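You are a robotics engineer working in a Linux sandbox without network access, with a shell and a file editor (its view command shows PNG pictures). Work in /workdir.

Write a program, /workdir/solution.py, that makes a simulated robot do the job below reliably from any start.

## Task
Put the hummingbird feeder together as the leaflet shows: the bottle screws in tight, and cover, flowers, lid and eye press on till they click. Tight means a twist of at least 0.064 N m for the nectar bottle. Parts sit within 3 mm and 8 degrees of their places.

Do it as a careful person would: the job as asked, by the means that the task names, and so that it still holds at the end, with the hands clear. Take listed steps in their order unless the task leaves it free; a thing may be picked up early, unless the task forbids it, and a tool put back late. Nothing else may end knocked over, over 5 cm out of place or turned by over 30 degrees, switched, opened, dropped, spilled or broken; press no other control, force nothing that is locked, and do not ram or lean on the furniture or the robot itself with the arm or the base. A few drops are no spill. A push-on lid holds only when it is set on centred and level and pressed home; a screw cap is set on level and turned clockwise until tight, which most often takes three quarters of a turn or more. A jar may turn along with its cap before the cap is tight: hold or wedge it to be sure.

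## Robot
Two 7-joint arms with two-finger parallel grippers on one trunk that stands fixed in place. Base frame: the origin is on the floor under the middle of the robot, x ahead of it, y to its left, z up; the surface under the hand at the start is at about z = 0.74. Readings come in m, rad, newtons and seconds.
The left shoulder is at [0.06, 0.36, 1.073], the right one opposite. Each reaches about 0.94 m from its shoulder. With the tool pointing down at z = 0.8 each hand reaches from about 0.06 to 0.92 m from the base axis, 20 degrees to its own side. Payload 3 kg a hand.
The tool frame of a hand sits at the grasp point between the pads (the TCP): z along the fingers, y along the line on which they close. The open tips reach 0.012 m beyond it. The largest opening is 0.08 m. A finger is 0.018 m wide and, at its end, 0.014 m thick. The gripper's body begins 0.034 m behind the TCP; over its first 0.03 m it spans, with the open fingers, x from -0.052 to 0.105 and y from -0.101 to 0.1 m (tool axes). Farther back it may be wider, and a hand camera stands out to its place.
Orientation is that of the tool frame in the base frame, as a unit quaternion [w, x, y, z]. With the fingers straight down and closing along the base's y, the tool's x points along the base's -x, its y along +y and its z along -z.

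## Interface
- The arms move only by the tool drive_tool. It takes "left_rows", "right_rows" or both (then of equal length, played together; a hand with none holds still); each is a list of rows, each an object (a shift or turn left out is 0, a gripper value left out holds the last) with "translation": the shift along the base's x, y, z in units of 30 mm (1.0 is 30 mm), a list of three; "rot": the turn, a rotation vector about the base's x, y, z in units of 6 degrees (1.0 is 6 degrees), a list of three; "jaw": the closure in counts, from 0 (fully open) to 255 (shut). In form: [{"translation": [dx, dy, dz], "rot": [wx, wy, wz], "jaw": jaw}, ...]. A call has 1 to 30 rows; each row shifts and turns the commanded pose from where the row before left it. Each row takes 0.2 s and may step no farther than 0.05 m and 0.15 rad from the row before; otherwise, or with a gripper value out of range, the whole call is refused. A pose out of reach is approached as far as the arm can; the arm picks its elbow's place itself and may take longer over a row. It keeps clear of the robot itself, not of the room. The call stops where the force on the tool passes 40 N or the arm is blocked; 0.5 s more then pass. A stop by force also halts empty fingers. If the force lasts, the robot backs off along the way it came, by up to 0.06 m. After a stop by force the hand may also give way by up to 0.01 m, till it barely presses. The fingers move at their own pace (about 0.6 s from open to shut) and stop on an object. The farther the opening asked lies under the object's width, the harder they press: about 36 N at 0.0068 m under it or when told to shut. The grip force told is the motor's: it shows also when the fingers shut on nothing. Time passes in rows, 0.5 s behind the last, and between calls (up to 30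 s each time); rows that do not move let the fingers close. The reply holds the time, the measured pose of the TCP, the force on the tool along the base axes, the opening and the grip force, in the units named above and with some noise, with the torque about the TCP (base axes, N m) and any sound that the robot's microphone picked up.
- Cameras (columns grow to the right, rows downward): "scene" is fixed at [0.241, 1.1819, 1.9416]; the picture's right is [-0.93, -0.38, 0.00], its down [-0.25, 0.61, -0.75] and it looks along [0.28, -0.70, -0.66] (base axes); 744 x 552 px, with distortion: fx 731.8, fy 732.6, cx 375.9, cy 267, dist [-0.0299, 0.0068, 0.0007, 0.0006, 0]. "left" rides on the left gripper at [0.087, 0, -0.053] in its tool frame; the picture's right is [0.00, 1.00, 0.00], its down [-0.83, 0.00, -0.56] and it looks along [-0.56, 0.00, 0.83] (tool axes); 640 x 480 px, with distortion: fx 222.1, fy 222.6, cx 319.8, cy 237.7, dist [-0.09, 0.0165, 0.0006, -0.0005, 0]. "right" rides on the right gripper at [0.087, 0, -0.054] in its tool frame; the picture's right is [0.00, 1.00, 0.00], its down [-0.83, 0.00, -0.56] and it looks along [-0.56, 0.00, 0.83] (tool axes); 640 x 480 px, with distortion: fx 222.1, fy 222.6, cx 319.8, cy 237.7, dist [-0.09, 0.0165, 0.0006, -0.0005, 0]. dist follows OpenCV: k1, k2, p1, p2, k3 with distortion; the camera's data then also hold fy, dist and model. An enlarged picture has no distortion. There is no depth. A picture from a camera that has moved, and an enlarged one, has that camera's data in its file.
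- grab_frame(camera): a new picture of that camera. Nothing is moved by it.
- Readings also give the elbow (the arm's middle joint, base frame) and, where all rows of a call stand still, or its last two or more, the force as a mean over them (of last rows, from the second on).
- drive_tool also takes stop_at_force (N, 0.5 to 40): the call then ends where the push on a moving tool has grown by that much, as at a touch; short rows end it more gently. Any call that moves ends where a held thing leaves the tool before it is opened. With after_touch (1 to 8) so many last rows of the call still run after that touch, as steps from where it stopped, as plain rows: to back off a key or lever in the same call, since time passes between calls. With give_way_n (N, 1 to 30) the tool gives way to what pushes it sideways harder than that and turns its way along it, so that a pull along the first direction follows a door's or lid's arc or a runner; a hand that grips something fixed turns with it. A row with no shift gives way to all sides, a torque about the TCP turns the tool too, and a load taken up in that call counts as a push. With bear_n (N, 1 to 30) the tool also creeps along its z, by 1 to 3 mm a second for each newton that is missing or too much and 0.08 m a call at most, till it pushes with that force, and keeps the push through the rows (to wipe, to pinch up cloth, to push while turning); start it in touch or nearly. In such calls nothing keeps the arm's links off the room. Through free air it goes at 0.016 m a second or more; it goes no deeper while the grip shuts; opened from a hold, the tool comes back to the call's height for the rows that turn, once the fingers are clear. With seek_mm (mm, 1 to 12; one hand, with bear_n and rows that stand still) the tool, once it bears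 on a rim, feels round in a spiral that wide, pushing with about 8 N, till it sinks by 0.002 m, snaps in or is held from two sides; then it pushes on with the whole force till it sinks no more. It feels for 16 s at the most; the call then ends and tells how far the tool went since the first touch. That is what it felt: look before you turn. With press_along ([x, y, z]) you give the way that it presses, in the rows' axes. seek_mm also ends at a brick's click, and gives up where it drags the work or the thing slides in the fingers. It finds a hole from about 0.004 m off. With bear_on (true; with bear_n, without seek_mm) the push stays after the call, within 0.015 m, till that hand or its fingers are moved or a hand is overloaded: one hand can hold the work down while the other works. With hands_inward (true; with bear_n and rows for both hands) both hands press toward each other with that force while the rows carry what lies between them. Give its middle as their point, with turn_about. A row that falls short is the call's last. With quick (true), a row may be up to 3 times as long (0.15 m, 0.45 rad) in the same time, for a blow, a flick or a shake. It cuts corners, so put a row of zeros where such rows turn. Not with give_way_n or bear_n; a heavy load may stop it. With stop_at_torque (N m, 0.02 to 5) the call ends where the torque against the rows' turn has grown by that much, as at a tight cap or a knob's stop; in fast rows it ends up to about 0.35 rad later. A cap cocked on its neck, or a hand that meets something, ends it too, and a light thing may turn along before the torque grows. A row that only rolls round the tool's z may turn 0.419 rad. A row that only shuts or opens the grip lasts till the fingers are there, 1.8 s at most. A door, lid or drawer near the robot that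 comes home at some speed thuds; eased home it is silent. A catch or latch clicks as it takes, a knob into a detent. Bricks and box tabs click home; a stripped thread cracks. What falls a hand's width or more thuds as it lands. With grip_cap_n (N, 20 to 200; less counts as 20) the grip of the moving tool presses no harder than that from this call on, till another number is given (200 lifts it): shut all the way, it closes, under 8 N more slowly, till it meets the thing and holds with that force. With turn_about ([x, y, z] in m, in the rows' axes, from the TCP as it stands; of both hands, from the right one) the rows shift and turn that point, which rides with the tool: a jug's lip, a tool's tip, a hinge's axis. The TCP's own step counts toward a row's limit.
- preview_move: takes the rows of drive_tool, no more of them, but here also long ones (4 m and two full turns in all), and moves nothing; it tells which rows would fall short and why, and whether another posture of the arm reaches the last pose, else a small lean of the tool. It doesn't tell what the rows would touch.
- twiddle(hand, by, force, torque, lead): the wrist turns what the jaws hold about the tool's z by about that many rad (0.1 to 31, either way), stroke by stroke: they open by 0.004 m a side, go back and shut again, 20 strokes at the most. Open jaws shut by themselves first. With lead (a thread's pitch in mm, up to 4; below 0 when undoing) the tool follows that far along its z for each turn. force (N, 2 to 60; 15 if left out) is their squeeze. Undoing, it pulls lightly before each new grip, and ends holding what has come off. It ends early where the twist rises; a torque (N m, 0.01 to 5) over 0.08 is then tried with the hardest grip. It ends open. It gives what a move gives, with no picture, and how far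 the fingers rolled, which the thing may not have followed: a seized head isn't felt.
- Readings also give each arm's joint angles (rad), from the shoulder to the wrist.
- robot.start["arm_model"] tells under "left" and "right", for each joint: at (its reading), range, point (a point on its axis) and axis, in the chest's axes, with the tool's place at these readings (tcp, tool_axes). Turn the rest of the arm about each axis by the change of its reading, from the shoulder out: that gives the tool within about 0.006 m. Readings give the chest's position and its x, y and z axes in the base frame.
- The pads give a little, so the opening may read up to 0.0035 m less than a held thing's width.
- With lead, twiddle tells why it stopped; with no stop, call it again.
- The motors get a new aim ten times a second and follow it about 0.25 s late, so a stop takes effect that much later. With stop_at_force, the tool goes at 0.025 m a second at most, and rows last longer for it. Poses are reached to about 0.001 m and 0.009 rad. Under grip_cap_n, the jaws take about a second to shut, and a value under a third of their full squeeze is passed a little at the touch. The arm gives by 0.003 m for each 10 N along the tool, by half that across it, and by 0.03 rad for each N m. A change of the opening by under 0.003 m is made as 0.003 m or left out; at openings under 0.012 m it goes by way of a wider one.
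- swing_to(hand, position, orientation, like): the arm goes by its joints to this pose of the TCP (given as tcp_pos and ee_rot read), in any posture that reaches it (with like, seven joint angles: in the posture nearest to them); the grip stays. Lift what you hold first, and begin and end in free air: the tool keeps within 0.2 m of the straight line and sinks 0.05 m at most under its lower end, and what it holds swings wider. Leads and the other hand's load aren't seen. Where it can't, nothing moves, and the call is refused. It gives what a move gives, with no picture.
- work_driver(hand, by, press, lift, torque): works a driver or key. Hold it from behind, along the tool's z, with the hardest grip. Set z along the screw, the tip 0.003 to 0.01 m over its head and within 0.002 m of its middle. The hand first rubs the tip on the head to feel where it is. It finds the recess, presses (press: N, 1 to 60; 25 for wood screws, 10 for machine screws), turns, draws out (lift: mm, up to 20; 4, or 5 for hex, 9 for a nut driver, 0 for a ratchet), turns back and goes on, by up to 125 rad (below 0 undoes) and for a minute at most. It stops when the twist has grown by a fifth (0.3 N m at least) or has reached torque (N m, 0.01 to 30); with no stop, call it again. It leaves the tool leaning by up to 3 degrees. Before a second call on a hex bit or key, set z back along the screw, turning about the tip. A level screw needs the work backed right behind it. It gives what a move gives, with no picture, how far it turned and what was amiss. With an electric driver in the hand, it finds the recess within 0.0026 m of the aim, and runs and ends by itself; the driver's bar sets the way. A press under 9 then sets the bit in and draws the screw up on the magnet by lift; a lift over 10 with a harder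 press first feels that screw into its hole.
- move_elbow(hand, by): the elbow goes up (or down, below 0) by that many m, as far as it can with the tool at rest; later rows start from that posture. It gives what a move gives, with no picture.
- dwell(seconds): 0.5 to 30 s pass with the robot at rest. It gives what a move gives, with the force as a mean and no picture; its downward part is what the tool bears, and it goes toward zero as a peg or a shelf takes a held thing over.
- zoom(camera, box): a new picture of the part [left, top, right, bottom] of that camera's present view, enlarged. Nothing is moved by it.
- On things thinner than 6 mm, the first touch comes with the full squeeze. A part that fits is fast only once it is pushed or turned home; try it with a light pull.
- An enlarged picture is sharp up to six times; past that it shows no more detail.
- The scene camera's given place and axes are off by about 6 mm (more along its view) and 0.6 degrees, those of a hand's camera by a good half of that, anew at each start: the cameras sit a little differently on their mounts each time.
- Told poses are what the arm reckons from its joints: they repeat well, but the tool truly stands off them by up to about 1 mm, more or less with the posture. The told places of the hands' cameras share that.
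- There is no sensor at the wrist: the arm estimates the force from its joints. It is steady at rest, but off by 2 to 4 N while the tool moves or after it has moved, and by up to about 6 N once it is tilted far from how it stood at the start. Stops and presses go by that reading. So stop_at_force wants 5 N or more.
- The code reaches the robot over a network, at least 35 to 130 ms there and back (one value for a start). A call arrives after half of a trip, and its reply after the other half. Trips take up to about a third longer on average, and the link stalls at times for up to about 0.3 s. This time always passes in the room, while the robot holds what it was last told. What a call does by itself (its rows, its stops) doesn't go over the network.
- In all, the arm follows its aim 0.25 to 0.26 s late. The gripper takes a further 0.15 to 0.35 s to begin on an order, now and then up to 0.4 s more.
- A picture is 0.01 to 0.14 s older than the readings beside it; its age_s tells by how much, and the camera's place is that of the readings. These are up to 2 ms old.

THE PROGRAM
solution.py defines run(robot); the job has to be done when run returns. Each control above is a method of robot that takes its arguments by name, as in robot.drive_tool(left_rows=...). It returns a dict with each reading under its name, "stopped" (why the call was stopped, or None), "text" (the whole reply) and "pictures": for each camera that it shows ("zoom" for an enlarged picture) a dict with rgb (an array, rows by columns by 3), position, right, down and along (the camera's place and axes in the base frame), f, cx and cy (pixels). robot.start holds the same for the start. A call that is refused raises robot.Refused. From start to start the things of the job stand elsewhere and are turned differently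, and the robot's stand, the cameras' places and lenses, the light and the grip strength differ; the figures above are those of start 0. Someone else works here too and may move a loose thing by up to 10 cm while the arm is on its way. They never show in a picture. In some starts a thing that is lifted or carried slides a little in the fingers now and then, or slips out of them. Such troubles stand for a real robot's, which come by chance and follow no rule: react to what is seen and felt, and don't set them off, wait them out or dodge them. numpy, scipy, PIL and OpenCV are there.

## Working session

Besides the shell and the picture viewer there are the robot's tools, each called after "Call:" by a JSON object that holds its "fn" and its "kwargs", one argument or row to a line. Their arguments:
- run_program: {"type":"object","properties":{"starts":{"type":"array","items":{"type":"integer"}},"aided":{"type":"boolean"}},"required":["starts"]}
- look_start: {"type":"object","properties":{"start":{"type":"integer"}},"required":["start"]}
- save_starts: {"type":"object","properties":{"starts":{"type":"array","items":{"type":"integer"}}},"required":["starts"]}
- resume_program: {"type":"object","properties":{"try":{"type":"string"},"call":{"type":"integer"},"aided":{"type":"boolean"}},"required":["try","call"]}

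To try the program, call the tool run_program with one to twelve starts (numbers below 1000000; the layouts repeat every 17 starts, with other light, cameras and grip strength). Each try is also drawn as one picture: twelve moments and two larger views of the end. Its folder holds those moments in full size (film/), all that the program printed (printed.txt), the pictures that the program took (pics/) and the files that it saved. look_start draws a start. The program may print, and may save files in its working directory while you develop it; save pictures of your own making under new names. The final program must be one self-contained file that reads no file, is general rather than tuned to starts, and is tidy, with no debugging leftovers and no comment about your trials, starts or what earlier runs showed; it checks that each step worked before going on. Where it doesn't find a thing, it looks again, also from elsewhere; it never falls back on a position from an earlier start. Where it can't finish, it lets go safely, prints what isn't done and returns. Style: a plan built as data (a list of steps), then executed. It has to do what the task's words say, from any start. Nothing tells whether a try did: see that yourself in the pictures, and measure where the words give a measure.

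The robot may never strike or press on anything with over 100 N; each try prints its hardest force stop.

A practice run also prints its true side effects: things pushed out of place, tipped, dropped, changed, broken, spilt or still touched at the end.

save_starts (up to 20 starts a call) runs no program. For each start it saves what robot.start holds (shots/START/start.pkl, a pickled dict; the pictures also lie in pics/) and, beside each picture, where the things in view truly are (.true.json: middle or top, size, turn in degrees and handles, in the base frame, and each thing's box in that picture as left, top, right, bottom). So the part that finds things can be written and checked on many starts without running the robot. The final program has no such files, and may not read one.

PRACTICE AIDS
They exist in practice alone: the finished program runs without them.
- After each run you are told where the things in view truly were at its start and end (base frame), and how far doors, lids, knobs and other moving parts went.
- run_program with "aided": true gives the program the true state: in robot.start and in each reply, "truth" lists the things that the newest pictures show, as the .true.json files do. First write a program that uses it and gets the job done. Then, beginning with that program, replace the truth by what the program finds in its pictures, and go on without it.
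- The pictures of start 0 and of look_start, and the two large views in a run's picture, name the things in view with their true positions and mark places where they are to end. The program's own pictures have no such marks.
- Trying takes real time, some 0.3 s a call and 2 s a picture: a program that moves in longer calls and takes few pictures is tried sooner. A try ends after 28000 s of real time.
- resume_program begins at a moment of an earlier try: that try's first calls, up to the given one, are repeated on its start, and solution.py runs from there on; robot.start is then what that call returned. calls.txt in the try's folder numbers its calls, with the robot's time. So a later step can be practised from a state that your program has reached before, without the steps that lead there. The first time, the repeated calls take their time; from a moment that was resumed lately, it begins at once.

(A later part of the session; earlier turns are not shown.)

```bash
cd /workdir/dev; cat p7_job.py
```

```text
# ---------------------------------------------------------------- the job

@dataclass
class Step:
    """One panel of the leaflet: a part, its seat in the frame of the part that takes it, and what to do.

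    It sits the same after a turn of `period` degrees (0: any). It enters `depth` mm above its seat and may be
    let go at the heights `let_go` (mm) above it. `fingertips` is their opening (mm) for pressing it home.
    """
    title: str
    actions: tuple
    kind: Kind
    onto: Kind = None
    seat: np.ndarray = None
    period: int = 0
    depth: float = 0
    let_go: tuple = (0,)
    fingertips: float = 0


def backed(pose, distance):
    return shifted(pose, -distance * pose[..., :3, 2])


def outlines(things):
    return [(thing.kind.shape, thing.pose) for thing in things]


def joined(things):
    """The kind of the first of these things, with the shape of all of them together."""
    into = inverse(things[0].pose)
    return replace(things[0].kind, shape=Group([(thing.kind.shape, into @ thing.pose) for thing in things]))


class Job:
    """What is known of the table and the feeder so far, and the actions of the plan."""

    VIEWPOINTS = ((0.0, 0.0, 0.0), (-0.08, -0.09, -0.02), (0.05, 0.09, 0.0))

    def __init__(self, robot):
        readings, self.sounds = dict(robot.start), []
        self.arms = {side: Arm(robot, side, readings, self.sounds) for side in SIDES}
        self.arm = self.arms["left"]
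        self.things, self.built = [], []
        self.part = self.overview = None
        self.surveys = self.misses = 0

    def others(self, *things):
        return [thing for thing in self.things if thing not in things]

    def relief(self, *without):
        return Relief(self.others(*without))

    def loose(self, kind=None):
        return [thing for thing in self.others(*self.built) if thing.kind.grips and kind in (None, thing.kind)]

    def member(self, kind):
        return next(thing for thing in self.built if thing.kind is kind)

    def seat(self, step):
        return self.member(step.onto).pose @ step.seat

    def is_in_seat(self, part, step):
        return norm((part.pose - self.seat(step))[:2, 3]) < 3 * MM and part.tilt < 12 * DEG

    def use(self, side):
        """The arm of this side, with the other one out of its way."""
        if self.arm.side != side or not self.things:
            self.arms["left" if side == "right" else "right"].park(self.relief())
        self.arm = self.arms[side]
        if self.arm.wound_up:
            self.arm.park(self.relief())
        return self.arm

    # ---- looking

    def look_down_from(self, side, place):
        """Hold the camera of one open hand at a place high over the table."""
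        arm = self.use(side)
        arm.open_wide()
        rotation = about(UP, -arm.sign * 90 * DEG) @ about((0, 1, 0), 18 * DEG) @ DOWN
        arm.travel(frame(rotation, place - rotation @ arm.mount[:3, 3]), self.relief())
        arm.call("dwell", seconds=0.5)
        if not arm.calibrated:
            arm.calibrate()
        return arm

    def photograph_table(self):
        """Wide and close pictures of the whole table, from other viewpoints than the last time."""
        wide, close = [], []
        dx, dy, dz = self.VIEWPOINTS[self.surveys % len(self.VIEWPOINTS)]
        self.surveys += 1
        for side, sign, ys in (("left", 1, (0.08, 0.28, 0.48)), ("right", -1, (-0.12, -0.32, -0.52))):
            for y in ys:
                arm = self.look_down_from(side, (0.7 + dx, y + sign * dy, 1.1 + dz))
                middle = y + sign * (dy - 0.03)
                wide.append(arm.look(grid((0.47, 1.0), (middle - 0.17, middle + 0.17), [TABLE])))
                close += [arm.look(grid(xs, (middle - 0.12, middle + 0.12), [TABLE]))
                          for xs in ((0.47, 0.79), (0.69, 1.0))]
        return wide, close

    def photograph_feeder(self, step):
        """Close pictures of the feeder and of the seat that is to be filled next."""
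        x, y, _ = self.built[0].middle
        side, sign = ("left", 1) if y > 0.03 else ("right", -1)
        arm = self.look_down_from(side, (np.clip(x, 0.64, 0.72), y + sign * 0.06, 1.1))
        return [arm.look_at(thing.points, 12 * MM) for thing in (self.built[0], Thing(step.kind, self.seat(step)))]

    def find_feeder(self, views, known, least):
        """The basin and all that is built on it, brought up to date; nothing if it is not to be seen."""
        if not self.built:
            return gather([BASIN], self.overview, views, known, least)
        basin = self.built[0]
        unmoved = locate(BASIN, spun(basin.pose, BASIN.period, 6), best_views(views, BASIN.shape, basin.middle),
                         9 * MM, outlines(self.built[1:]), sag=0.3)
        for found in gather([BASIN], self.overview, views, known, least, [unmoved]):
            moved = norm(found.middle - basin.middle) > 5 * MM
            self.shift_feeder(basin, found.pose, BASIN.period)
            if moved and any(thing.kind is FLOWER for thing in self.built):
                cover = self.member(COVER)
                self.fit_feeder(cover, 360, best_views(views, COVER.shape, cover.middle))
            return self.built
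        return []

    def survey(self, step):
        """Find everything on the table anew, looking from elsewhere too if something is missing."""
        wide, views = [], []
        for least in (LIKELY, LIKELY - 0.04, LIKELY - 0.08):
            more_wide, close = self.photograph_table()
            wide, views = wide + more_wide, views + more_wide + close
            self.overview = Overview(wide)
            known = [find_leaflet(wide)]
            known += self.find_feeder(views, known, least)
            if len(known) == 1:
                continue
            if self.built:
                views += self.photograph_feeder(step)
            for kinds in ([COVER], [LONG_BOARD], [SQUARE_BOARD], [LID], [EYE], [BOTTLE], [FLOWER, VALVE]):
                seated = [self.fit_in_seat(step, views)] if self.built and step.kind in kinds else []
                seated = [fit for fit in seated if fit.support > (LIKELY if fit.kind is BOTTLE else SURE)]
                known += gather(kinds, self.overview, views, known, least, seated)
            self.things = known
            if all(sum(thing.kind is kind for thing in known) == kind.count for kind in PARTS):
                return

    def fit_in_seat(self, step, views):
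        """The best fit of the step's part in its seat or a little above it."""
        seat = self.seat(step)
        return locate(step.kind, spun(seat, step.kind.period, 9), best_views(views, step.kind.shape, seat[:3, 3]),
                      2 * MM, outlines(self.built), rise=step.depth * MM, lean=2)

    def shift_feeder(self, member, pose, period):
        """Move all that is built along with one member that was seen at this pose."""
        top = UP * member.kind.shape.top
        pose = turned_like(frame(about(UP, heading(pose[:3, 0])), spot(pose, top) - top), member.pose, period)
        change = pose @ inverse(member.pose)
        for thing in self.built:
            thing.pose = change @ thing.pose

    def seen_with(self, member):
        """One member of the feeder and those that help to tell where it is and how it is turned."""
        helpers = {COVER: (FLOWER,), BOTTLE: (COVER, FLOWER)}.get(member.kind, ())
        return [member] + [thing for thing in self.built if thing.kind in helpers]

    def fit_feeder(self, member, period, views, in_front=()):
        """Bring the feeder's place up to date from pictures of one member."""
        seen = self.seen_with(member)
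        poses = shifted(spun(member.pose, period, 6), UP * (TABLE - self.built[0].pose[2, 3]))
        others = outlines([thing for thing in [*self.built, *in_front] if thing not in seen])
        fit = locate(joined(seen), poses, views, 9 * MM, others, lean=0.3)
        if fit.support < LIKELY:
            raise Setback("the feeder is not where it was")
        self.shift_feeder(member, fit.pose, period)

    def sight_feeder(self, kind, *in_front):
        member = self.member(kind)
        view = self.arm.look_at(np.concatenate([thing.points for thing in self.seen_with(member)]), 8 * MM)
        self.fit_feeder(member, kind.period, [view], in_front)

    def sight(self, part, spread):
        """Bring a loose part's pose up to date from a close look."""
        views, others = [self.arm.look_at(part.points, spread + 4 * MM)], screens(self.others(part), part.middle)
        floor = np.array([*part.middle[:2], max(self.relief(part).height(part.middle), TABLE)])
        rested = resting(part.kind.shape, part.pose[:3, :3], floor)
        propped = miss(rested, part.pose)[0] > 2.5 * MM
        fit = locate(part.kind, [part.pose if propped else rested], views, spread, others, lean=1.0)
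        other = locate(part.kind, list(rest_poses(part.kind, floor)), views, spread + 4 * MM, others)
        if other.support > fit.support + 0.02:
            fit = other
        if fit.support < LIKELY:
            raise Setback(f"the {part.kind.name} is not where it was")
        part.pose = turned_like(fit.pose, part.pose, part.kind.period)

    def sight_held(self, part, hold):
        """How a part really sits in the hand, which need not be as it was taken."""
        arm, shape = self.arm, part.kind.shape
        part.pose = arm.pose @ hold
        views, axes = [arm.look_at(part.points, 7 * MM)], arm.pose[:3, :3]
        spin = 8 * np.abs(hold[:3, 2]) * bool(part.kind.period)
        kept = refine(shape, part.pose, views, (1.5, 1, 0.7, *(spin + (1, 2, 1))), (2, 1.5, 1, 0.6, 0.4, 0.3), axes)
        steps = np.arange(-7, 8) * 1.5 * MM
        swung = arm.pose @ frame(about((0, 1, 0), np.arange(-30, 31, 5) * DEG)) @ hold
        slid = max((refine(shape, pose, views, (3, 1, 3, *(spin + (1, 5, 1))), (2, 1.5, 1, 0.6, 0.4, 0.3), axes)
                    for pose in scan(shape, swung, grid(steps, [0], steps) @ axes.T, views, 1.5 * MM)),
                   key=lambda match: match.support)
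        match = slid if slid.support > kept.support + 0.05 else kept
        if match.support < 0.35:
            raise Setback(f"the {part.kind.name} does not sit well in the hand")
        part.pose = match.pose
        return inverse(arm.pose) @ match.pose

    # ---- handling

    def opening(self, pose, width, relief):
        """How wide the fingers can open at this pose."""
        for gap in np.minimum(width + np.array([16, 11, 8]) * MM, 0.08):
            if relief.room(apply(pose, finger_points(gap)), 3 * MM) >= 3 * MM:
                return gap
        return width + PLAY

    def hover(self, pose, relief):
        """A pose over the given one at which the wide open hand has room."""
        points = apply(pose, np.concatenate([finger_points(0.08), HAND_BODY]))
        return shifted(pose, UP * max((relief.height(points, 6 * MM) + 8 * MM - points[:, 2]).max(), 0.02))

    def take(self, part, plan):
        """Pick a part up and tell how it sits in the hand; None if it lies otherwise than the plan assumed."""
        arm, relief, grasp = self.use(plan.side), self.relief(part), inverse(part.pose) @ plan.take
        arm.open_wide()
        arm.travel(self.hover(backed(plan.take, 0.025), self.relief()), self.relief())
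        self.sight(part, 6 * MM)
        take = part.pose @ grasp
        if miss(take, plan.take)[0] > 5 * MM or miss(take, plan.take)[1] > 9 * DEG:
            return None
        take = frame(turn(swing(take[:3, 2], plan.take[:3, 2])) @ take[:3, :3], take[:3, 3])
        arm.set_gap(self.opening(plan.take, plan.width, relief))
        arm.move(backed(take, 0.025), stride=0.02)
        arm.settle(backed(take, 0.025), 0.5 * MM)
        self.misses += 1
        if arm.feel(take) > 3 * MM:
            raise Setback(f"the fingers met something on their way to the {part.kind.name}")
        arm.settle(take, 0.8 * MM)
        arm.set_gap(0)
        if not -plan.give < arm.gap - plan.width < 2.5 * MM:
            raise Setback(f"the fingers did not get the {part.kind.name}")
        self.misses = 0
        hold = inverse(arm.pose) @ part.pose
        hold[1, 3] = inverse(grasp)[1, 3]
        return hold

    def carry(self, part, hold, pose):
        load = apply(hold, thinned(part.kind.shape.skin, 6 * MM))
        gap = self.arm.gap
        try:
            self.arm.travel(pose, self.relief(part), load)
        finally:
            if not self.arm.holds(gap):
                raise Setback(f"the {part.kind.name} slipped out of the fingers")

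    def release(self, part, hold, idle):
        arm = self.arm
        arm.unload(idle)
        part.pose = arm.pose @ hold
        arm.set_gap(self.opening(arm.pose, arm.gap + MM, self.relief(part)))
        away = backed(arm.pose, 0.028)
        arm.move(away, stride=0.01)
        arm.move(self.hover(away, self.relief()))
        arm.open_wide()

    def set_down(self, part, hold, pose):
        """Lower a held part onto the table with the tool at this pose, and let go."""
        self.carry(part, hold, shifted(pose, UP * 0.015))
        idle = self.arm.force
        self.arm.feel(shifted(pose, -UP * 0.5 * MM), stride=0.003)
        self.release(part, hold, idle)

    def insert(self, part, hold, plan, step, height):
        """Lower a held part into its seat, up to `height` above it, and let go."""
        arm, put = self.arm, plan.put
        self.sounds.clear()
        for _ in range(5):
            hover = shifted(put, UP * ((step.depth + 20) * MM - height))
            self.carry(part, hold, hover)
            hold = self.sight_held(part, hold)
            self.sight_feeder(step.onto, part)
            last, put = put, shifted(turned_like(self.seat(step), put @ hold, step.period), UP * height) @ inverse(hold)
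            if miss(put, last)[0] > 4 * MM or miss(put, last)[1] > 6 * DEG:
                continue
            entry, idle = shifted(put, UP * ((step.depth + 2.5) * MM - height)), arm.force
            if arm.feel(entry, 8) < 3 * MM:
                arm.settle(entry, 0.2 * MM)
                idle = arm.force
                if arm.feel(put, 7, 0.0025) + height < (step.depth - 2.4) * MM:
                    return self.release(part, hold, idle)
            arm.unload(idle)
        raise Setback(f"the {part.kind.name} does not go in")

    def passable(self, part, plans, lift):
        """The first of the plans that its arm can follow."""
        for plan in plans:
            if self.use(plan.side).can_pass(backed(plan.take, 0.025), plan.take, shifted(plan.take, UP * lift),
                                            shifted(plan.put, UP * lift), plan.put):
                return plan
        self.misses += 2
        raise Setback(f"no arm reaches the {part.kind.name}")

    def relocate(self, part, plans, finish=None):
        """Move a part by one of the plans: to a place on the table, or else as `finish` does it."""
        plan = self.passable(part, plans, 0.06)
        hold = self.take(part, plan)
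< truncated lines 313-323 >
...           raise
        self.sight(part, 0.025)

    def clear_away(self, things, reserved=()):
        """Move one of these things to a free place; tells whether any of them could be taken."""
        for thing in things:
            plans = detours(Planner(thing, self.relief(thing)), [*self.others(thing), *reserved], self.overview)
            for first in plans:
                self.relocate(thing, itertools.chain([first], plans))
                return True
        return False

    def move_feeder(self):
        """Carry the feeder, as far as it is built, to a clear site in reach; loose things at it stay behind."""
        basin, others = self.built[0], self.others(*self.built)
        handle = [thing for thing in self.built if thing.kind in (BASIN, COVER, BOTTLE)][-1]
        kind = joined(sorted(self.built, key=lambda thing: thing is not handle))
        feeder = Thing(replace(kind, name="feeder", rests=((0, 0),), period=360), handle.pose)
        planner = Planner(feeder, Relief(others))
        for site in building_sites(basin, others, self.overview, 15):
            clear = all(gaps(site, BASIN.shape.radius, thing) > 15 * MM for thing in self.loose())
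            plans = planner.transfers(shifted(handle.pose, (site - basin.middle) * [1, 1, 0]), 0) if clear else []
            if plans:
                self.things = [feeder, *others]
                try:
                    return self.relocate(feeder, spread_out(plans))
                finally:
                    self.things = self.built + others
                    self.shift_feeder(handle, feeder.pose, 360)
        raise Setback("there is no other place for the feeder")

    def drag(self, part, plans):
        """Slide a part that the fingers cannot take to where they can."""
        relief = self.relief(part)
        plans = sorted(plans, key=lambda plan: not Planner(Thing(part.kind, plan.goal), relief).can_take())
        plan, arm, before = self.passable(part, plans, 0.0), self.arm, part.middle
        arm.open_wide()
        arm.travel(self.hover(backed(plan.take, 0.025), self.relief()), self.relief())
        self.sight(part, 6 * MM)
        start = shifted(plan.take, (part.middle - before) * [1, 1, 0])
        arm.set_gap(0)
        arm.move(shifted(start, UP * 0.012), stride=0.02)
        arm.settle(shifted(start, UP * 0.012), 0.5 * MM)
        arm.feel(shifted(start, -UP * 3 * MM), stride=0.003)
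        arm.move(shifted(arm.pose, -UP * 4 / STIFFNESS))
        shift = plan.put[:3, 3] - plan.take[:3, 3]
        arm.move(shifted(arm.pose, shift), stride=0.005, stop_at_force=15)
        part.pose = shifted(part.pose, (arm.pose - start)[:3, 3] * [1, 1, 0])
        arm.move(self.hover(shifted(arm.pose, UP * 0.015), self.relief()), stride=0.015)
        arm.open_wide()
        self.sight(part, 0.03)

    def make_room(self, part):
        """Give the hand room at a part: take a neighbour away, drag or pinch the part out, or move the feeder off."""
        near = [thing for thing in self.loose() if thing is not part and gaps(part.middle, 0.06, thing) < 0]
        if not self.misses and self.clear_away(thing for thing in near
                                               if Planner(part, self.relief(part, thing)).can_take()):
            return
        from_perch = norm((part.middle - self.built[0].middle)[:2]) - BASIN.shape.radius
        sliding = drags(part, self.relief(part), self.overview)[:12] if from_perch > 0 else []
        pinching = [] if sliding and self.misses < 4 else pinches(part, self.others(part), self.overview)
        if pinching and self.misses < 6:
            self.relocate(part, spread_out(pinching))
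        elif sliding:
            self.drag(part, sliding)
        elif from_perch < 0.06:
            self.move_feeder()
            raise Setback(f"the {part.kind.name} was caught at the feeder and may lie otherwise now")
        else:
            self.misses = 0
            raise Setback(f"the fingers have no room at the {part.kind.name}")
        self.misses = 0

    # ---- the actions of the plan

    def stand_basin(self, step):
        """Get the basin to a clear place at which the arms can work on it."""
        for _ in range(12):
            if not self.loose(BASIN):
                raise Setback("the basin is not to be seen")
            basin = self.loose(BASIN)[0]
            if not self.advance_basin(basin):
                self.built = [basin]
                return
        raise Setback("the basin could not be brought to a clear place")

    def advance_basin(self, basin):
        """Make one move that brings the basin to a good site or clears that; tells whether there was one to make."""
        planner, loose = Planner(basin, self.relief(basin)), [thing for thing in self.loose() if thing is not basin]
        for site in building_sites(basin, self.others(basin), self.overview):
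            there = norm((site - basin.middle)[:2]) < 0.008 and stands_flat(basin)
            ghost = basin if there else Thing(BASIN, frame(about(UP, heading(basin.pose[:3, 0])), site))
            in_way = [thing for thing in loose if gaps(ghost.middle, BASIN.shape.radius, thing) < 4 * MM]
            if self.clear_away(riders(basin, loose) + in_way, [ghost]):
                return True
            plans = [] if there or in_way else planner.transfers(ghost.pose, 0)
            if plans:
                self.relocate(basin, spread_out(plans))
            if plans or there:
                return not there
        raise Setback("there is no place for the basin")

    def bring(self, step):
        """Get a part of the step's kind into its seat, by way of other places if need be."""
        siblings = [other for other in PLAN if other.kind is step.kind and other is not step]
        if shoulder_spans(self.built[0].middle).min() > WORKING_RANGE + 0.008:
            self.move_feeder()
        for _ in range(12):
            parts = [part for part in self.loose(step.kind) if not any(self.is_in_seat(part, s) for s in siblings)]
            if not parts:
                raise Setback(f"no {step.kind.name} is to be seen")
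            parts.sort(key=lambda part: norm(part.middle - self.seat(step)[:3, 3]))
            self.part = parts[0]
            if self.is_in_seat(self.part, step):
                return
            self.advance(step, parts)
        raise Setback(f"the {step.kind.name} could not be brought to its seat")

    def advance(self, step, parts):
        """Make one move that brings one of the parts into its seat or nearer to that."""
        goals = {height * MM: shifted(self.seat(step), UP * height * MM) for height in step.let_go}
        parts = [part for part in parts if not riders(part, self.others(part, *self.built))] or parts
        if self.clear_away(riders(parts[0], self.others(parts[0], *self.built))):
            return
        planners = [Planner(part, self.relief(part)) for part in parts if self.misses < 2]
        for (height, goal), planner in itertools.product(goals.items(), planners):
            plans = planner.transfers(goal, step.period)
            if plans:
                return self.relocate(planner.thing, spread_out(plans),
                                     functools.partial(self.insert, step=step, height=height))
        for planner in planners:
            plans = detours(planner, self.others(planner.thing), self.overview,
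                            lambda onward: onward.transfers(goals[max(goals)], step.period))
            for first in plans:
                return self.relocate(planner.thing, itertools.chain([first], plans))
        self.make_room(parts[0])

    def come_over(self, step, grasp_depth, gap):
        """Bring the best arm over the seat, pointing straight down, and look at the feeder.

        Tells the tool's pose at which the TCP is `grasp_depth` under the top of the seated part.
        """
        tcp, relief = (0, 0, step.kind.shape.top - grasp_depth), self.relief(self.part)
        poses = frame(about(UP, SPINS) @ DOWN, spot(self.seat(step), tcp))
        scores = {side: ease(poses, gap, relief) + rate(poses, np.ones(len(poses), bool), relief, side)
                  + 0.4 * (side == self.arm.side) for side in SIDES}
        side = max(scores, key=lambda side: scores[side].max())
        if not np.isfinite(scores[side].max()):
            raise Setback("no arm gets at the feeder from above")
        pose = poses[scores[side].argmax()]
        self.use(side).travel(shifted(pose, UP * (grasp_depth + 0.027 + step.depth * MM)), self.relief())
        self.sight_feeder(step.onto, self.part)
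        return frame(pose[:3, :3], spot(self.seat(step), tcp))

    def press(self, step):
        """Push the part with the fingertips until it clicks."""
        if self.clicked():
            return
        pose, arm = self.come_over(step, -0.012, step.fingertips * MM), self.arm
        arm.set_gap(step.fingertips * MM)
        arm.settle(shifted(pose, UP * (step.depth + 3) * MM), 0.5 * MM)
        arm.feel(pose, 8, 0.003)
        unyielding = arm.push(lambda: self.clicked() or arm.pose[2, 3] < pose[2, 3] - 3 * MM)
        was_home = unyielding and arm.pose[2, 3] < pose[2, 3] + 1.5 * MM
        arm.move(shifted(pose, UP * 0.03))
        if not (self.clicked() or was_home):
            raise Setback(f"the {step.kind.name} did not click")

    def clicked(self):
        return any("snap" in sound or "click" in sound for sound in self.sounds)

    def screw(self, step):
        """Turn the bottle clockwise from above, stroke by stroke, until it is tight."""
        pose, arm = self.come_over(step, 0.011, 0.07), self.arm
        posture = arm.posture(pose)
        pose = frame(about(UP, posture.yaw - posture.twist + 125 * DEG) @ DOWN, pose[:3, 3])
        arm.open_wide()
        arm.travel(frame(pose[:3, :3], arm.pose[:3, 3]), self.relief())
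        arm.settle(shifted(pose, UP * 0.03), 0.5 * MM)
        if arm.feel(pose) > 3 * MM:
            raise Setback("the fingers met something on their way over the bottle")
        for _ in range(6):
            arm.settle(pose, 0.5 * MM)
            idle = arm.force
            arm.set_gap(0)
            if abs(arm.gap - 0.052) > 3 * MM:
                raise Setback("the fingers did not get the bottle")
            try:
                tight = any(self.turns_feeder_along() for _ in range(5))
            finally:
                arm.unload(idle)
            arm.set_gap(0.07)
            if tight:
                arm.move(shifted(arm.pose, UP * 0.05))
                return
            pose = frame(pose[:3, :3], (*arm.pose[:2, 3], pose[2, 3]))
            back = arm.posture([arm.pose, pose]).yaw
            arm.drive([{"rot": [0, 0, float(back[1] - back[0]) / 14 / (6 * DEG)]}] * 14)
        raise Setback("the bottle does not get tight")

    def turns_feeder_along(self):
        """Turn the held bottle by 48 degrees, bearing down, and tell whether the feeder followed.

        Pressed onto the table so, the feeder stays put until the twist is several times what counts as tight.
        """
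        cover = self.member(COVER)
        before = heading(cover.pose[:3, 0])
        self.arm.drive([{}] * 2 + [{"rot": [0, 0, -2]}] * 4, bear_n=15)
        self.sight_feeder(COVER)
        return abs(wrap(heading(cover.pose[:3, 0]) - before)) > 6 * DEG

    def check(self, step):
        """Make sure by looking that the part sits in its seat, and count it as built."""
        part = self.part
        part.pose = turned_like(self.seat(step), part.pose, step.period)
        if norm(self.arm.pose[:3, 3] - part.middle) < step.kind.shape.radius + 0.06:
            self.sight_feeder(step.onto, part)
        else:
            self.come_over(step, -0.012, self.arm.gap)
        seat, view = self.seat(step), self.arm.look_at(part.points, 8 * MM)
        fit = self.fit_in_seat(step, [view])
        off, ray = fit.middle - spot(seat, step.kind.shape.middle), fit.middle - view.eye
        off -= ray * min(off[2], 0) / ray[2]  # it cannot be under its seat: one picture tells depth poorly
        if fit.support < 0.4 or norm(off) > 2.5 * MM or fit.tilt > 6 * DEG:
            raise Setback(f"the {step.kind.name} does not sit in its place")
        part.pose = frame(about(UP, heading(fit.pose[:3, 0])), seat[:3, 3]) if step.kind.period else seat
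        self.built.append(part)

    def let_go(self):
        """Open the hand and lift it clear of whatever it was at."""
        arm = self.arm
        if arm.pose[2, 3] < 1.0:
            arm.set_gap(min(arm.gap + 0.008, 0.08))
            arm.move(backed(arm.pose, 0.025), stride=0.01)
            arm.move(self.hover(arm.pose, self.relief()))


def spread_out(plans):
    """The best plan, then ever less alike ones to fall back on."""
    return [plans[index] for index in (0, 1, 3, 7, 15, 31, 63, 127) if index < len(plans)]


PARTS = (BASIN, VALVE, COVER, FLOWER, BOTTLE, LID, EYE)
DROP_IN, PRESS_ON, SCREW_IN = (Job.bring, Job.check), (Job.bring, Job.press, Job.check), (Job.bring, Job.screw, Job.check)
PLAN = [
    Step("stand the basin within reach", (Job.stand_basin,), BASIN),
    Step("set the float valve into the basin's ring", DROP_IN, VALVE, BASIN, frame(place=(0, 0, 4.6 * MM)),
         depth=5.4, let_go=(1.5,)),
    Step("press the cover onto the basin", PRESS_ON, COVER, BASIN, frame(about(UP, 36 * DEG), (0, 0, 20 * MM)),
         period=72, depth=7.8, fingertips=30),
    *[Step(f"press flower {number} into the cover", PRESS_ON, FLOWER, COVER, seat, period=72, depth=11, let_go=(0, 5))
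      for number, seat in enumerate(fivefold(frame(place=(43 * MM, 0, 3 * MM))), 1)],
    Step("screw the bottle in tight", SCREW_IN, BOTTLE, COVER, frame(place=(0, 0, 18.2 * MM)), depth=15, let_go=(6,)),
    Step("press the lid onto the bottle", PRESS_ON, LID, BOTTLE, frame(place=(0, 0, 108 * MM)), depth=7.5, fingertips=20),
    Step("press the eye into the lid", PRESS_ON, EYE, LID, frame(about(UP, 90 * DEG), (0, 0, 10.7 * MM)), period=36,
         depth=11.5, let_go=(2, 5, 8)),
]
ATTEMPTS = 6


def carry_out(job, step):
    """Try a step until it has worked, looking at the table anew after each setback."""
    job.sounds.clear()
    for attempt in range(ATTEMPTS):
        try:
            if attempt:
                job.let_go()
            if attempt or not job.things:
                job.survey(step)
            for action in step.actions:
                action(job, step)
            return True
        except (Setback, ValueError, LookupError) as setback:
            print(f"setback: {setback}")
    return False


def run(robot):
    job, done = Job(robot), 0
    while done < len(PLAN) and carry_out(job, PLAN[done]):
        print(f"done: {PLAN[done].title}")
        done += 1
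    for step in PLAN[done:]:
        print(f"NOT done: {step.title}")
    try:
        if done < len(PLAN):
            job.let_go()
        job.arm.park(job.relief())
    except Setback as setback:
        print(f"the hand could not be drawn back: {setback}")
```

```bash
cd /workdir/dev; sed -n 305,326p p7_job.py; cat p6_arm.py
```

```text
                return plan
        self.misses += 2
        raise Setback(f"no arm reaches the {part.kind.name}")

    def relocate(self, part, plans, finish=None):
        """Move a part by one of the plans: to a place on the table, or else as `finish` does it."""
        plan = self.passable(part, plans, 0.06)
        hold = self.take(part, plan)
        if hold is None:
            return
        taken, gap = self.arm.pose, self.arm.gap
        try:
            if finish:
                return finish(part, hold, plan)
            self.set_down(part, hold, plan.goal @ inverse(hold))
        except Setback:
            if self.arm.holds(gap):
                self.set_down(part, hold, taken)
            raise
        self.sight(part, 0.025)

    def clear_away(self, things, reserved=()):


# ---------------------------------------------------------------- the arms

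STIFFNESS = 1600  # N for each metre that the arm is told to go on against a hard stop


def camera_pose(picture):
    axes = np.array([picture["right"], picture["down"], picture["along"]], float).T
    return frame(Rotation.from_matrix(axes).as_matrix(), picture["position"])


def rows_through(poses, stride, sweep):
    """Rows of drive_tool from the first pose through the others, none longer than `stride` m or `sweep` rad."""
    rows = []
    for here, there in zip(poses, poses[1:]):
        shift = there[:3, 3] - here[:3, 3]
        spin = Rotation.from_matrix(there[:3, :3] @ here[:3, :3].T).as_rotvec()
        count = int(np.ceil(max(norm(shift) / stride, norm(spin) / sweep) - 1e-3))
        rows += [{"translation": (shift / count / 0.03).tolist(), "rot": (spin / count / (6 * DEG)).tolist()}
                 for _ in range(count)]
    return rows


def miss(pose, other):
    """How far two poses are apart, as (distance, angle)."""
    return norm(pose[:3, 3] - other[:3, 3]), Rotation.from_matrix(pose[:3, :3] @ other[:3, :3].T).magnitude()


class Arm:
    """One arm with its gripper and camera; `readings` and `sounds` are shared with the other arm."""

    def __init__(self, robot, side, readings, sounds):
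        self.robot, self.side, self.readings, self.sounds = robot, side, readings, sounds
        self.sign = 1 if side == "left" else -1
        self.rest = frame(about(UP, -self.sign * 90 * DEG) @ DOWN, (0.66, self.sign * 0.53, 1.04))
        self.easy_joints = list(readings[f"{side}_joint angles"])
        self.lens = self.call("grab_frame", camera=side)["pictures"][side]
        self.mount, self.calibrated = inverse(self.pose) @ camera_pose(self.lens), False

    def call(self, control, **arguments):
        try:
            reply = getattr(self.robot, control)(**arguments)
        except self.robot.Refused as refusal:
            raise Setback(f"the robot refused {control}: {refusal}") from refusal
        self.readings.update(reply)
        if reply.get("heard"):
            self.sounds.append(str(reply["heard"]))
        return reply

    @property
    def pose(self):
        w, *xyz = self.readings[f"{self.side}_ee_rot"]
        return frame(Rotation.from_quat([*xyz, w]).as_matrix(), self.readings[f"{self.side}_tcp_pos"])

    @property
    def gap(self):
        return self.readings[f"{self.side}_finger_gap"]

    @property
    def force(self):
        return np.array(self.readings[f"{self.side}_wrist_force"])

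    @property
    def wound_up(self):
        """Whether the shoulder has come round backwards, where it soon meets its limit."""
        swivel, lift = self.readings[f"{self.side}_joint angles"][:2]
        return abs(swivel) > 1.5 and lift < 0.7

    def posture(self, poses):
        return Posture(self.sign, SHOULDER * [1, self.sign, 1], np.asarray(poses))

    def drive(self, rows, **options):
        """Play rows; tells whether they ran to their end."""
        return not any(self.call("drive_tool", **{f"{self.side}_rows": rows[start:start + 30]}, **options)["stopped"]
                       for start in range(0, len(rows), 30))

    def move(self, *poses, stride=0.045, **options):
        return self.drive(rows_through([self.pose, *poses], stride, 0.14), **options)

    def settle(self, pose, within=0.3 * MM):
        """Take out what a move left over."""
        for _ in range(3):
            distance, angle = miss(self.pose, pose)
            if distance < within and angle < within / 0.04:
                return
            self.move(pose)

    def feel(self, pose, force=6, stride=0.005):
        """Move slowly to a pose, or until something is touched; tells how far short it ended."""
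        if not self.move(pose, stride=stride, stop_at_force=force) and miss(self.pose, pose)[0] > 2.5 * MM:
            self.move(pose, stride=stride / 2, stop_at_force=force)
        return miss(self.pose, pose)[0]

    def set_gap(self, gap):
        self.drive([{"jaw": int(np.clip(round(255 * (1 - gap / 0.08)), 0, 255))}])

    def open_wide(self):
        if self.gap < 0.075:
            self.set_gap(0.08)

    def holds(self, gap):
        """Whether the fingers still hold what they had at this opening."""
        return abs(self.gap - gap) < 3 * MM and self.gap > MM

    def unload(self, idle):
        """Rise until the tool no longer presses down; `idle` is what the force reads in free air."""
        for _ in range(4):
            push = self.force[2] - idle[2]
            if push < 3:
                return
            self.move(shifted(self.pose, UP * (push - 1) / STIFFNESS))

    def push(self, enough):
        """Press straight down ever harder until `enough()` or the arm's limit, then take the push off again.

        Tells whether it came to that limit.
        """
        start, pushed = self.pose, np.zeros(3)
        while not enough() and self.force[2] < 35.5 and pushed[2] > -0.04:
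            shift = np.array([*0.7 * (start - self.pose)[:2, 3], -min(4, 38 - self.force[2]) / STIFFNESS])
            if not self.move(shifted(self.pose, shift)):
                return True
            pushed += shift
        hardest = self.force[2]
        self.move(shifted(self.pose, -pushed), stride=0.008)
        return hardest >= 35.5

    def sweep(self, start, end, stride, sweep):
        """Poses from one to another, turning the way round that the wrist allows."""
        posture = self.posture([start, end])
        lean, yaw = posture.lean, posture.yaw
        turning = abs(yaw[1] - yaw[0]) + norm(lean[1] - lean[0])
        count = int(max(miss(start, end)[0] / stride, turning / sweep)) + 2
        return frame(turn(np.linspace(*lean, count)) @ about(UP, np.linspace(*yaw, count)) @ DOWN,
                     np.linspace(start[:3, 3], end[:3, 3], count))

    def can_pass(self, *poses):
        """Whether the robot itself finds all of these poses in reach, one after the other."""
        path = [self.pose]
        for pose in poses:
            path += list(self.sweep(path[-1], pose, 0.25, 0.7)[1:])
        return "every row is in reach" in self.call(
            "preview_move", **{f"{self.side}_rows": rows_through(path, 1.0, 1.0)[:30]})["text"]

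    def travel(self, goal, relief, load=np.zeros((0, 3))):
        """Go to a pose high over everything; gently with a `load`, the points of a held thing in the tool frame."""
        pace = 0.6 if len(load) else 1.0
        path = self.sweep(self.pose, goal, 0.03 * pace, 0.13 * pace)
        if miss(self.pose, goal)[0] > 0.03 or miss(self.pose, goal)[1] > 0.2:
            points = apply(path, np.concatenate([finger_points(self.gap), HAND_BODY, load]))
            lack = (np.maximum(relief.height(points, 18 * MM) + 0.02, TABLE + 0.06) - points[..., 2]).max(1)
            heights = np.pad(path[:, 2, 3] + np.maximum(lack, 0), 2, "edge")
            path[:, 2, 3] = np.lib.stride_tricks.sliding_window_view(heights, 5).max(1)
        through = self.move(*path, goal, stride=0.045 * pace)
        if not through or miss(self.pose, goal)[0] > 0.01 or miss(self.pose, goal)[1] > 0.1:
            raise Setback(f"the {self.side} arm was stopped on its way")

    def park(self, relief):
        """Go to the arm's place of rest, and stand there in an easy posture."""
        if miss(self.pose, self.rest)[0] > 0.02:
            with contextlib.suppress(Setback):
                self.travel(self.rest, relief)
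        if miss(self.pose, self.rest)[0] > 0.02 or self.wound_up:
            self.move(shifted(self.pose, UP * max(1.05 - self.pose[2, 3], 0)))
            x, y, z, w = Rotation.from_matrix(self.rest[:3, :3]).as_quat()
            self.call("swing_to", hand=self.side, position=self.rest[:3, 3].tolist(), orientation=[w, x, y, z],
                      like=self.easy_joints)

    def picture(self, points):
        """An enlarged picture that takes in the given points, as far as the camera sees them."""
        whole = View(self.lens, self.pose @ self.mount)
        pixels = np.clip(whole.project(points), 0, whole.size)
        half = np.maximum(np.ptp(pixels, axis=0) / 2, whole.size / 12.2)
        middle = np.clip((pixels.min(0) + pixels.max(0)) / 2, half, whole.size - half)
        box = np.concatenate([middle - half, middle + half]).astype(int).tolist()
        return self.call("zoom", camera=self.side, box=box)["pictures"]["zoom"]

    def look(self, points):
        return View(self.picture(points), self.pose @ self.mount, self.pose @ hand_blocks(self.gap)[:7])

    def look_at(self, points, margin):
        return self.look((points[::8, None] + margin * np.vstack([EYE3, -EYE3])).reshape(-1, 3))

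    def calibrate(self):
        """Find out from a picture of the open fingers how the camera truly sits."""
        views = [View(self.picture(apply(self.pose, grid((-0.012, 0.016), (-0.062, 0.062), (-0.03, 0.012)))), self.mount)]
        edges = Wire(open_hand_edges(), self.mount[:3, 3])
        steps = np.arange(-6, 7) * 1.5 * MM
        first = scan(edges, [np.eye(4)], grid(steps, steps, steps), views, 1.5 * MM, keep=1)[0]
        match = refine(edges, first, views, (3, 3, 3, 0.2, 0.2, 0.2), (2, 1.5, 1, 0.7, 0.5, 0.4))
        if match.support > 0.6:
            self.mount, self.calibrated = inverse(match.pose) @ self.mount, True
```

```bash
cd /workdir/dev; cat p5_plan.py
```

```text
# ---------------------------------------------------------------- reach and room

SHOULDER = np.array([0.06, 0.36, 1.073])
UPPER_ARM, FOREARM = 0.3266, 0.3928
WORKING_RANGE = 0.742  # how far from its shoulder, seen from above, a hand can work pointing straight down
SPINS = np.arange(40) * 9 * DEG
PLAY = 5 * MM  # by so much the fingers open at least beyond a thing's width


def surface(blocks, spacing):
    """Points on the faces of blocks."""
    faces = []
    for block in blocks:
        cube = grid(*[np.linspace(0, 1, int(size / spacing) + 2) for size in norm(block[:3, :3].T)])
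        faces.append(apply(block, cube[((cube == 0) | (cube == 1)).any(1)]))
    return np.concatenate(faces)


def finger_points(gap):
    return thinned(surface(hand_blocks(gap)[:6], 4 * MM), 3 * MM)


HAND_BODY = np.concatenate([thinned(surface(hand_blocks(0)[6:], 12 * MM), 10 * MM),
                            ball(0.046) - 0.135 * UP, ball(0.055) - 0.207 * UP])


class Posture:
    """How one arm stands, elbow up, with its tool at each of the given poses."""

    def __init__(self, sign, shoulder, poses):
        along, hub = poses[..., :3, 2], poses[..., :3, 3] - 0.207 * poses[..., :3, 2]
        forearm = hub - shoulder
        for _ in range(2):
            outward = unit(forearm - dot(forearm, along)[..., None] * along)
            self.wrist = hub - 0.088 * outward
            line = self.wrist - shoulder
            span = norm(line)
            droop = np.arccos(np.clip((span ** 2 + FOREARM ** 2 - UPPER_ARM ** 2) / (2 * span * FOREARM), -1, 1))
            slope = np.arcsin(line[..., 2] / span) - droop - 12 * DEG
            forearm = level(heading(line)) * np.cos(slope)[..., None] + np.sin(slope)[..., None] * UP
        side = poses[..., :3, 0]
        twist = np.arctan2(dot(np.cross(side, -outward), along), dot(side, -outward))
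        twist = wrap(twist + sign * 45 * DEG)
        self.spare = UPPER_ARM + FOREARM - span
        self.bend = angle_between(forearm, along) * np.sign(dot(outward, level(heading(line)) + UP))
        self.twist = twist
        self.lean = swing(-UP, along)
        yaw = heading(-(turn(-self.lean) @ poses[..., :3, :3])[..., 0])
        guess = heading(line) + twist - sign * 45 * DEG
        self.yaw = guess + wrap(yaw - guess)

    def comfort(self):
        """A score that falls towards the arm's limits and is minus infinity at them."""
        spare = self.spare - 0.012 * norm(self.lean)  # a leaning tool needs more of it for small corrections
        score = (np.minimum(spare / 0.04, 1) + 80 * np.minimum(spare - 0.004, 0) + 0.6 * np.minimum(self.bend / (35 * DEG), 1)
                 - 0.35 * (self.twist / np.pi) ** 2 - 1.5 * np.maximum(np.abs(self.twist) - 130 * DEG, 0))
        return np.where((self.spare > 0.004) & (self.bend > 10 * DEG) & (np.abs(self.twist) < 152 * DEG), score, -np.inf)


def ease(poses, gap, relief):
    """A score for the room that the hand has at each pose and on its way there; minus infinity for none."""
    score = -0.5 * (angle_between(poses[:, :3, 2], -UP) / (45 * DEG)) ** 2 + 0.2 * poses[:, 2, 0]
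    for points, least, plenty, weight in ((finger_points(gap), 1.5 * MM, 6 * MM, 1.2), (HAND_BODY, 4.5 * MM, 18 * MM, 0.6)):
        for batch in np.array_split(np.flatnonzero(np.isfinite(score)), len(score) // 1500 + 1):
            floor = (poses[batch, 2, :3] @ points.T).min(1) + poses[batch, 2, 3] - TABLE
            score[batch] += np.where(floor < least, -np.inf, 0.4 * np.minimum(floor / (2.5 * least), 1))
            batch = batch[floor >= least]
            placed = apply(poses[batch], points)
            room = np.minimum(relief.room(placed, plenty),
                              relief.room(placed[:, ::3] - 0.025 * poses[batch, None, :3, 2], plenty))
            score[batch] += np.where(room < least, -np.inf, weight * room / plenty)
    return score


class Grasps:
    """The ways to take a kind of thing by one of its walls: tool poses in its frame, by style and spin."""

    def __init__(self, kind, width, low, high, off_axis):
        self.width = width * MM
        pitch, height, across, along = grid(SPINS, np.linspace(low + 3, high - 3, int(np.clip((high - low) // 4, 2, 6))),
                                            (-5.5, -3, 0, 3, 5.5), (1, 5, 7.5, 9)).T
        rotation = about((0, 1, 0), pitch) @ DOWN
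        pad = np.stack([across, 0 * across, along], 1)
        tool = frame(rotation, (height[:, None] * UP + [0, off_axis, 0] - (rotation @ pad[..., None])[..., 0]) * MM)
        line = apply(inverse(tool), np.linspace((0, off_axis, low), (0, off_axis, high), 2 * int(high - low)) * MM) / MM
        inset = np.minimum(8.7 - np.abs(line[..., 0]), np.minimum(line[..., 2] + 5.7, 12 - line[..., 2]))
        length, depth = (inset > 0).sum(1) / 2, inset.max(1)
        quality = 0.8 * np.minimum(length / 14, 1) + 0.8 * np.minimum(depth / 6, 1)
        good = np.flatnonzero((length >= 4.5) & (depth >= 2.9))
        good = good[np.unique(np.round(np.c_[pitch[good] / DEG, tool[good, :3, 3] / (kind.shape.radius / 16 + 0.5 * MM)]), axis=0, return_index=True)[1]]
        poses = frame(about(UP, SPINS)) @ tool[good, None]
        skin = thinned(kind.shape.skin, kind.shape.radius / 12)
        free = np.array([self.free(apply(inverse(spins), skin)) for spins in poses])
        self.poses, self.free_, self.quality = poses[free.any(1)], free[free.any(1)], quality[good][free.any(1)]

    def free(self, points):
        """Whether the hand can come along its fingers and shut without meeting these points (tool frame)."""
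        x, y, z = np.abs(points[..., 0]), np.abs(points[..., 1]) - self.width / 2, points[..., 2]
        finger = (x < 11.5 * MM) & (y > 1.5 * MM) & (y < 34 * MM) & (z < 13.5 * MM)
        body = (x < 24 * MM) & (z < -31 * MM) | (x < 0.055) & (z < -38 * MM) | (points[..., 0] > 0) & (z < -43 * MM)
        return ~(finger | body).any(-1)


@functools.cache
def grasps_of(kind):
    return [grasps for grasps in (Grasps(kind, *grip) for grip in kind.grips) if len(grasps.poses)]


@dataclass
class Transfer:
    """One arm's way to take a thing and set it down: tool poses at both ends, and the thing's pose at the last.

    The fingers may shut on it to `give` under its `width`.
    """
    score: float
    side: str
    width: float
    take: np.ndarray
    put: np.ndarray
    goal: np.ndarray
    give: float = 4 * MM


def rate(poses, allowed, relief, side):
    """How well one arm can stand at each pose, as far as its reach and its wrist's room go."""
    sign = 1 if side == "left" else -1
    score = np.full(allowed.shape, -np.inf)
    posture = Posture(sign, SHOULDER * [1, sign, 1], poses[allowed])
    wrist = posture.wrist[:, None] + ball(0.062, 40)
    free = (posture.wrist[:, 2] > TABLE + 0.07) & (relief.room(wrist, 9 * MM) >= 9 * MM)
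    score[allowed] = np.where(free, posture.comfort(), -np.inf)
    return score


def rate_grasps(grasps, pose, relief, allowed):
    """For each arm, the score of each grasp of a thing at this pose."""
    poses = pose @ grasps.poses
    allowed = allowed & (poses[..., 2, 2] < -np.cos(92 * DEG)) & (np.abs(poses[..., 2, 1]) < 0.5)
    scores = {side: rate(poses, allowed, relief, side) for side in SIDES}
    allowed = np.isfinite(np.maximum(*scores.values()))
    room = np.full(allowed.shape, -np.inf)
    room[allowed] = ease(poses[allowed], grasps.width + PLAY, relief) - 2 * np.abs(poses[allowed][:, 2, 1])
    return {side: score + room for side, score in scores.items()}


class Planner:
    """Finds the ways to bring one thing from where it is to a goal, among the other things."""

    def __init__(self, thing, relief):
        self.thing, self.relief = thing, relief
        self.takes = [(grasps, rate_grasps(grasps, thing.pose, relief, grasps.free_)) for grasps in grasps_of(thing.kind)]

    def can_take(self):
        return any(np.isfinite(scores).any() for _, takes in self.takes for scores in takes.values())

    def transfers(self, goal, period):
        """Best first; the thing may end turned about its axis by any multiple of `period` degrees (0: any turn)."""
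        found = []
        fits = (np.subtract.outer(np.arange(len(SPINS)), np.arange(len(SPINS))) * 9) % (period or 9) == 0
        for grasps, takes in self.takes:
            useful = np.isfinite(np.maximum(*takes.values())) @ fits
            for side, puts in rate_grasps(grasps, goal, self.relief, useful).items():
                total = np.where(fits, takes[side][:, :, None] + puts[:, None, :], -np.inf) + grasps.quality[:, None, None]
                best = total.reshape(len(total), -1).argmax(1)
                for style, (first, last) in enumerate(zip(*np.unravel_index(best, fits.shape))):
                    if np.isfinite(total[style, first, last]):
                        put = goal @ grasps.poses[style, last]
                        found.append(Transfer(total[style, first, last], side, grasps.width,
                                              self.thing.pose @ grasps.poses[style, first], put,
                                              put @ inverse(grasps.poses[style, first])))
        return sorted(found, key=lambda transfer: -transfer.score)


def shoulder_spans(places):
    """How far places are from each of the two shoulders, as seen from above."""
    return norm(places[..., None, :2] - SHOULDER[:2] * [[1, 1], [1, -1]])


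def free_places(others, overview, radius):
    """Places on the table with room for a thing of this radius: where, the room to spare, each arm's distance."""
    relief = Relief(others)
    room = cv2.distanceTransform((relief.heights == 0).astype(np.uint8), cv2.DIST_L2, 5) * relief.CELL
    places = grid(np.arange(0.5, 0.86, 0.005), np.arange(-0.55, 0.55, 0.005), [TABLE])
    spare = room[relief.cells(places)] - radius
    good = (spare > 0.006) & (overview.inset(places) > min(radius + 0.03, 0.075))
    return places[good], spare[good], shoulder_spans(places[good])


def best_places(places, scores, count):
    chosen = []
    for place in places[np.argsort(-scores)]:
        if len(chosen) < count and all(norm(place - other) > 0.05 for other in chosen):
            chosen.append(place)
    return chosen


def gaps(places, radius, thing):
    """How far a thing stays from circles round these places, as seen from above."""
    return KDTree(thing.points[:, :2]).query(places[..., :2])[0] - radius


def riders(thing, others):
    """The loose things that lie on this one."""
    def overlap(upper, lower):
        skin = apply(lower.pose, lower.kind.shape.skin)
        return (Relief([upper]).height(skin) > skin[:, 2] + 2 * MM).sum()

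    return [other for other in others if other.kind.grips and gaps(thing.middle, thing.kind.shape.radius, other) < 0
            and overlap(other, thing) > max(overlap(thing, other), 20)]


def stands_flat(thing):
    return thing.tilt < 2 * DEG and abs(thing.pose[2, 3] - TABLE) < 3 * MM


def building_sites(basin, others, overview, count=5):
    """Where the feeder can be built: in reach of the arms from above, and with few loose things in the way."""
    radius = BASIN.shape.radius
    places, spare, spans = free_places([thing for thing in others if not thing.kind.grips], overview, radius)
    away = norm((places - basin.middle)[:, :2])
    staying = 0.5 * (away < 0.005) if stands_flat(basin) else -2.0 * (away < 0.12)
    scores = (0.6 * np.minimum(spare / 0.03, 1) + staying - 1.5 * away
              - 25 * np.maximum(spans.min(1) - 0.7, 0) - 9 * np.clip(spans.max(1) - 0.72, 0, 0.13))
    for thing in others:
        if thing.kind.grips:
            gap, wanted = gaps(places, radius, thing), 0.06 if thing.kind in (BOTTLE, EYE) else 0.025
            scores -= 0.5 * (gap < 6 * MM) + 0.4 * np.clip(1 - gap / wanted, 0, 1)
    in_range = spans.min(1) < WORKING_RANGE
    return best_places(places[in_range], scores[in_range], count)


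def detours(planner, others, overview, leads_on=lambda planner: True):
    """Transfers to a free place that `leads_on`, or else to one where the thing lies more upright or less cramped."""
    thing, kind = planner.thing, planner.thing.kind
    places, spare, spans = free_places(others, overview, kind.shape.radius)
    scores = np.minimum(spare / 0.08, 1) - 10 * np.maximum(spans.max(1) - 0.7, 0) - 0.5 * norm(places - thing.middle)
    cramped, second_best = planner.relief.room(thing.points, 18 * MM) < 18 * MM, []
    for tilt, spin in sorted(kind.rests + kind.tips, key=lambda rest: (rest[0] > 0) == (kind is FLOWER)):
        if tilt * DEG > thing.tilt + 40 * DEG or not planner.can_take():
            continue
        for place in best_places(places, scores, 3):
            found = []
            for yaw in np.arange(0, 360 if tilt % 180 else 1, 45):
                rotation = about(UP, yaw * DEG) @ about((0, 1, 0), tilt * DEG) @ about(UP, spin * DEG)
                found += planner.transfers(resting(kind.shape, rotation, place), 0)[:1]
            for transfer in sorted(found, key=lambda transfer: -transfer.score)[:3]:
                if (tilt, spin) in kind.rests and leads_on(Planner(Thing(kind, transfer.goal), planner.relief)):
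                    yield transfer
                elif tilt * DEG < thing.tilt - 20 * DEG:
                    second_best.append(transfer)
                elif cramped and (tilt, spin) in kind.rests:
                    second_best.append(replace(transfer, score=transfer.score - 5))
    yield from sorted(second_best, key=lambda transfer: -transfer.score)


def pinches(thing, others, overview):
    """Transfers into the open for a thing that is pinched across its outline, however it lies; best first."""
    relief, skin, found = Relief(others), apply(thing.pose, thing.kind.shape.skin), []
    places, spare, spans = free_places(others, overview, thing.kind.shape.radius)
    scores = np.minimum(spare / 0.06, 1) - 10 * np.maximum(spans.min(1) - 0.7, 0) - 3 * norm(places - thing.middle)
    shift = places[scores.argmax()] - [*thing.middle[:2], skin[:, 2].min()]
    tilt, across, along = grid((-40, -20, 0, 20, 40), (-6, -3, 0, 3, 6), (3, 6, 9)).T
    pads = frame(place=-MM * np.stack([across, 0 * across, along], 1))
    for spin, points in itertools.product(SPINS, (skin, skin[skin[:, 2] > thing.middle[2] - MM])):
        closing = level(spin + 90 * DEG)
        extent = points @ closing
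        ends = np.array([points[side > side.max() - MM].mean(0) for side in (extent, -extent)])
        width, skew = 2 * np.abs((skin - ends.mean(0)) @ closing).max(), angle_between(ends[0] - ends[1], closing)
        if width > 0.07 or skew > 45 * DEG:
            continue
        takes = frame(about(UP, spin) @ about((0, 1, 0), tilt * DEG) @ DOWN, ends.mean(0)) @ pads
        x, _, z = np.moveaxis(apply(inverse(takes), ends), -1, 0)
        inset, puts = np.minimum(9 * MM - np.abs(x), 12 * MM - z).min(1), shifted(takes, shift)
        room = ease(takes, width + PLAY, relief) + ease(puts, width + PLAY, relief) + inset / (4 * MM) - 3 * skew
        for side in SIDES:
            scores = room + rate(takes, inset > MM, relief, side) + rate(puts, inset > MM, relief, side)
            if np.isfinite(scores.max()):
                found.append(Transfer(scores.max(), side, width, takes[scores.argmax()], puts[scores.argmax()],
                                      shifted(thing.pose, shift), give=0.75 * width))
    return sorted(found, key=lambda transfer: -transfer.score)


def drags(thing, relief, overview):
    """Ways to slide a thing into the open with the shut fingertips on its top, best first."""
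    skin = apply(thing.pose, thing.kind.shape.skin)
    top = np.array([*thing.middle[:2], skin[norm((skin - thing.middle)[:, :2]) < 0.3 * thing.kind.shape.radius, 2].max()])
    if thing.kind is EYE:
        top = spot(thing.pose, UP * 20 * MM) + UP * 7.5 * MM
    starts = np.concatenate([
        frame(about(UP, SPINS) @ about((0, 1, 0), tilt * DEG) @ DOWN, top) @ frame(place=(edge * MM, 0, -12 * MM))
        for tilt, edge in ((0, 0), (0, 6), (0, -6), (20, 9), (-20, -9), (40, 9), (-40, -9))])
    skin, found = skin[::len(skin) // 400], []
    for distance, angle in itertools.product((0.035, 0.07), SPINS[::2]):
        shift = distance * level(angle)
        way = skin + np.linspace(0, shift, 8)[:, None]
        rubs = (relief.height(way) > way[..., 2]).sum(1)
        if rubs.max() > rubs[0] or rubs[-1] or overview.inset(way[-1]).min() < 0.015:
            continue
        room = np.mean([relief.room(way[-1], most) / most for most in (9 * MM, 27 * MM)])
        far = shoulder_spans(top + shift).min()
        poses = shifted(starts, np.linspace(0, shift, 3)[:, None])
        for side in SIDES:
            scores = rate(poses, np.ones(poses.shape[:2], bool), relief, side).min(0)
            fine = np.isfinite(scores)
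            scores[fine] += ease(poses[:, fine].reshape(-1, 4, 4), 0, relief).reshape(3, -1).min(0)
            if np.isfinite(scores.max()):
                found.append(Transfer(scores.max() + 2 * room - 20 * max(far - 0.72, 0), side, 0.0,
                                      *poses[::2, scores.argmax()], shifted(thing.pose, shift)))
    return sorted(found, key=lambda transfer: -transfer.score)
```

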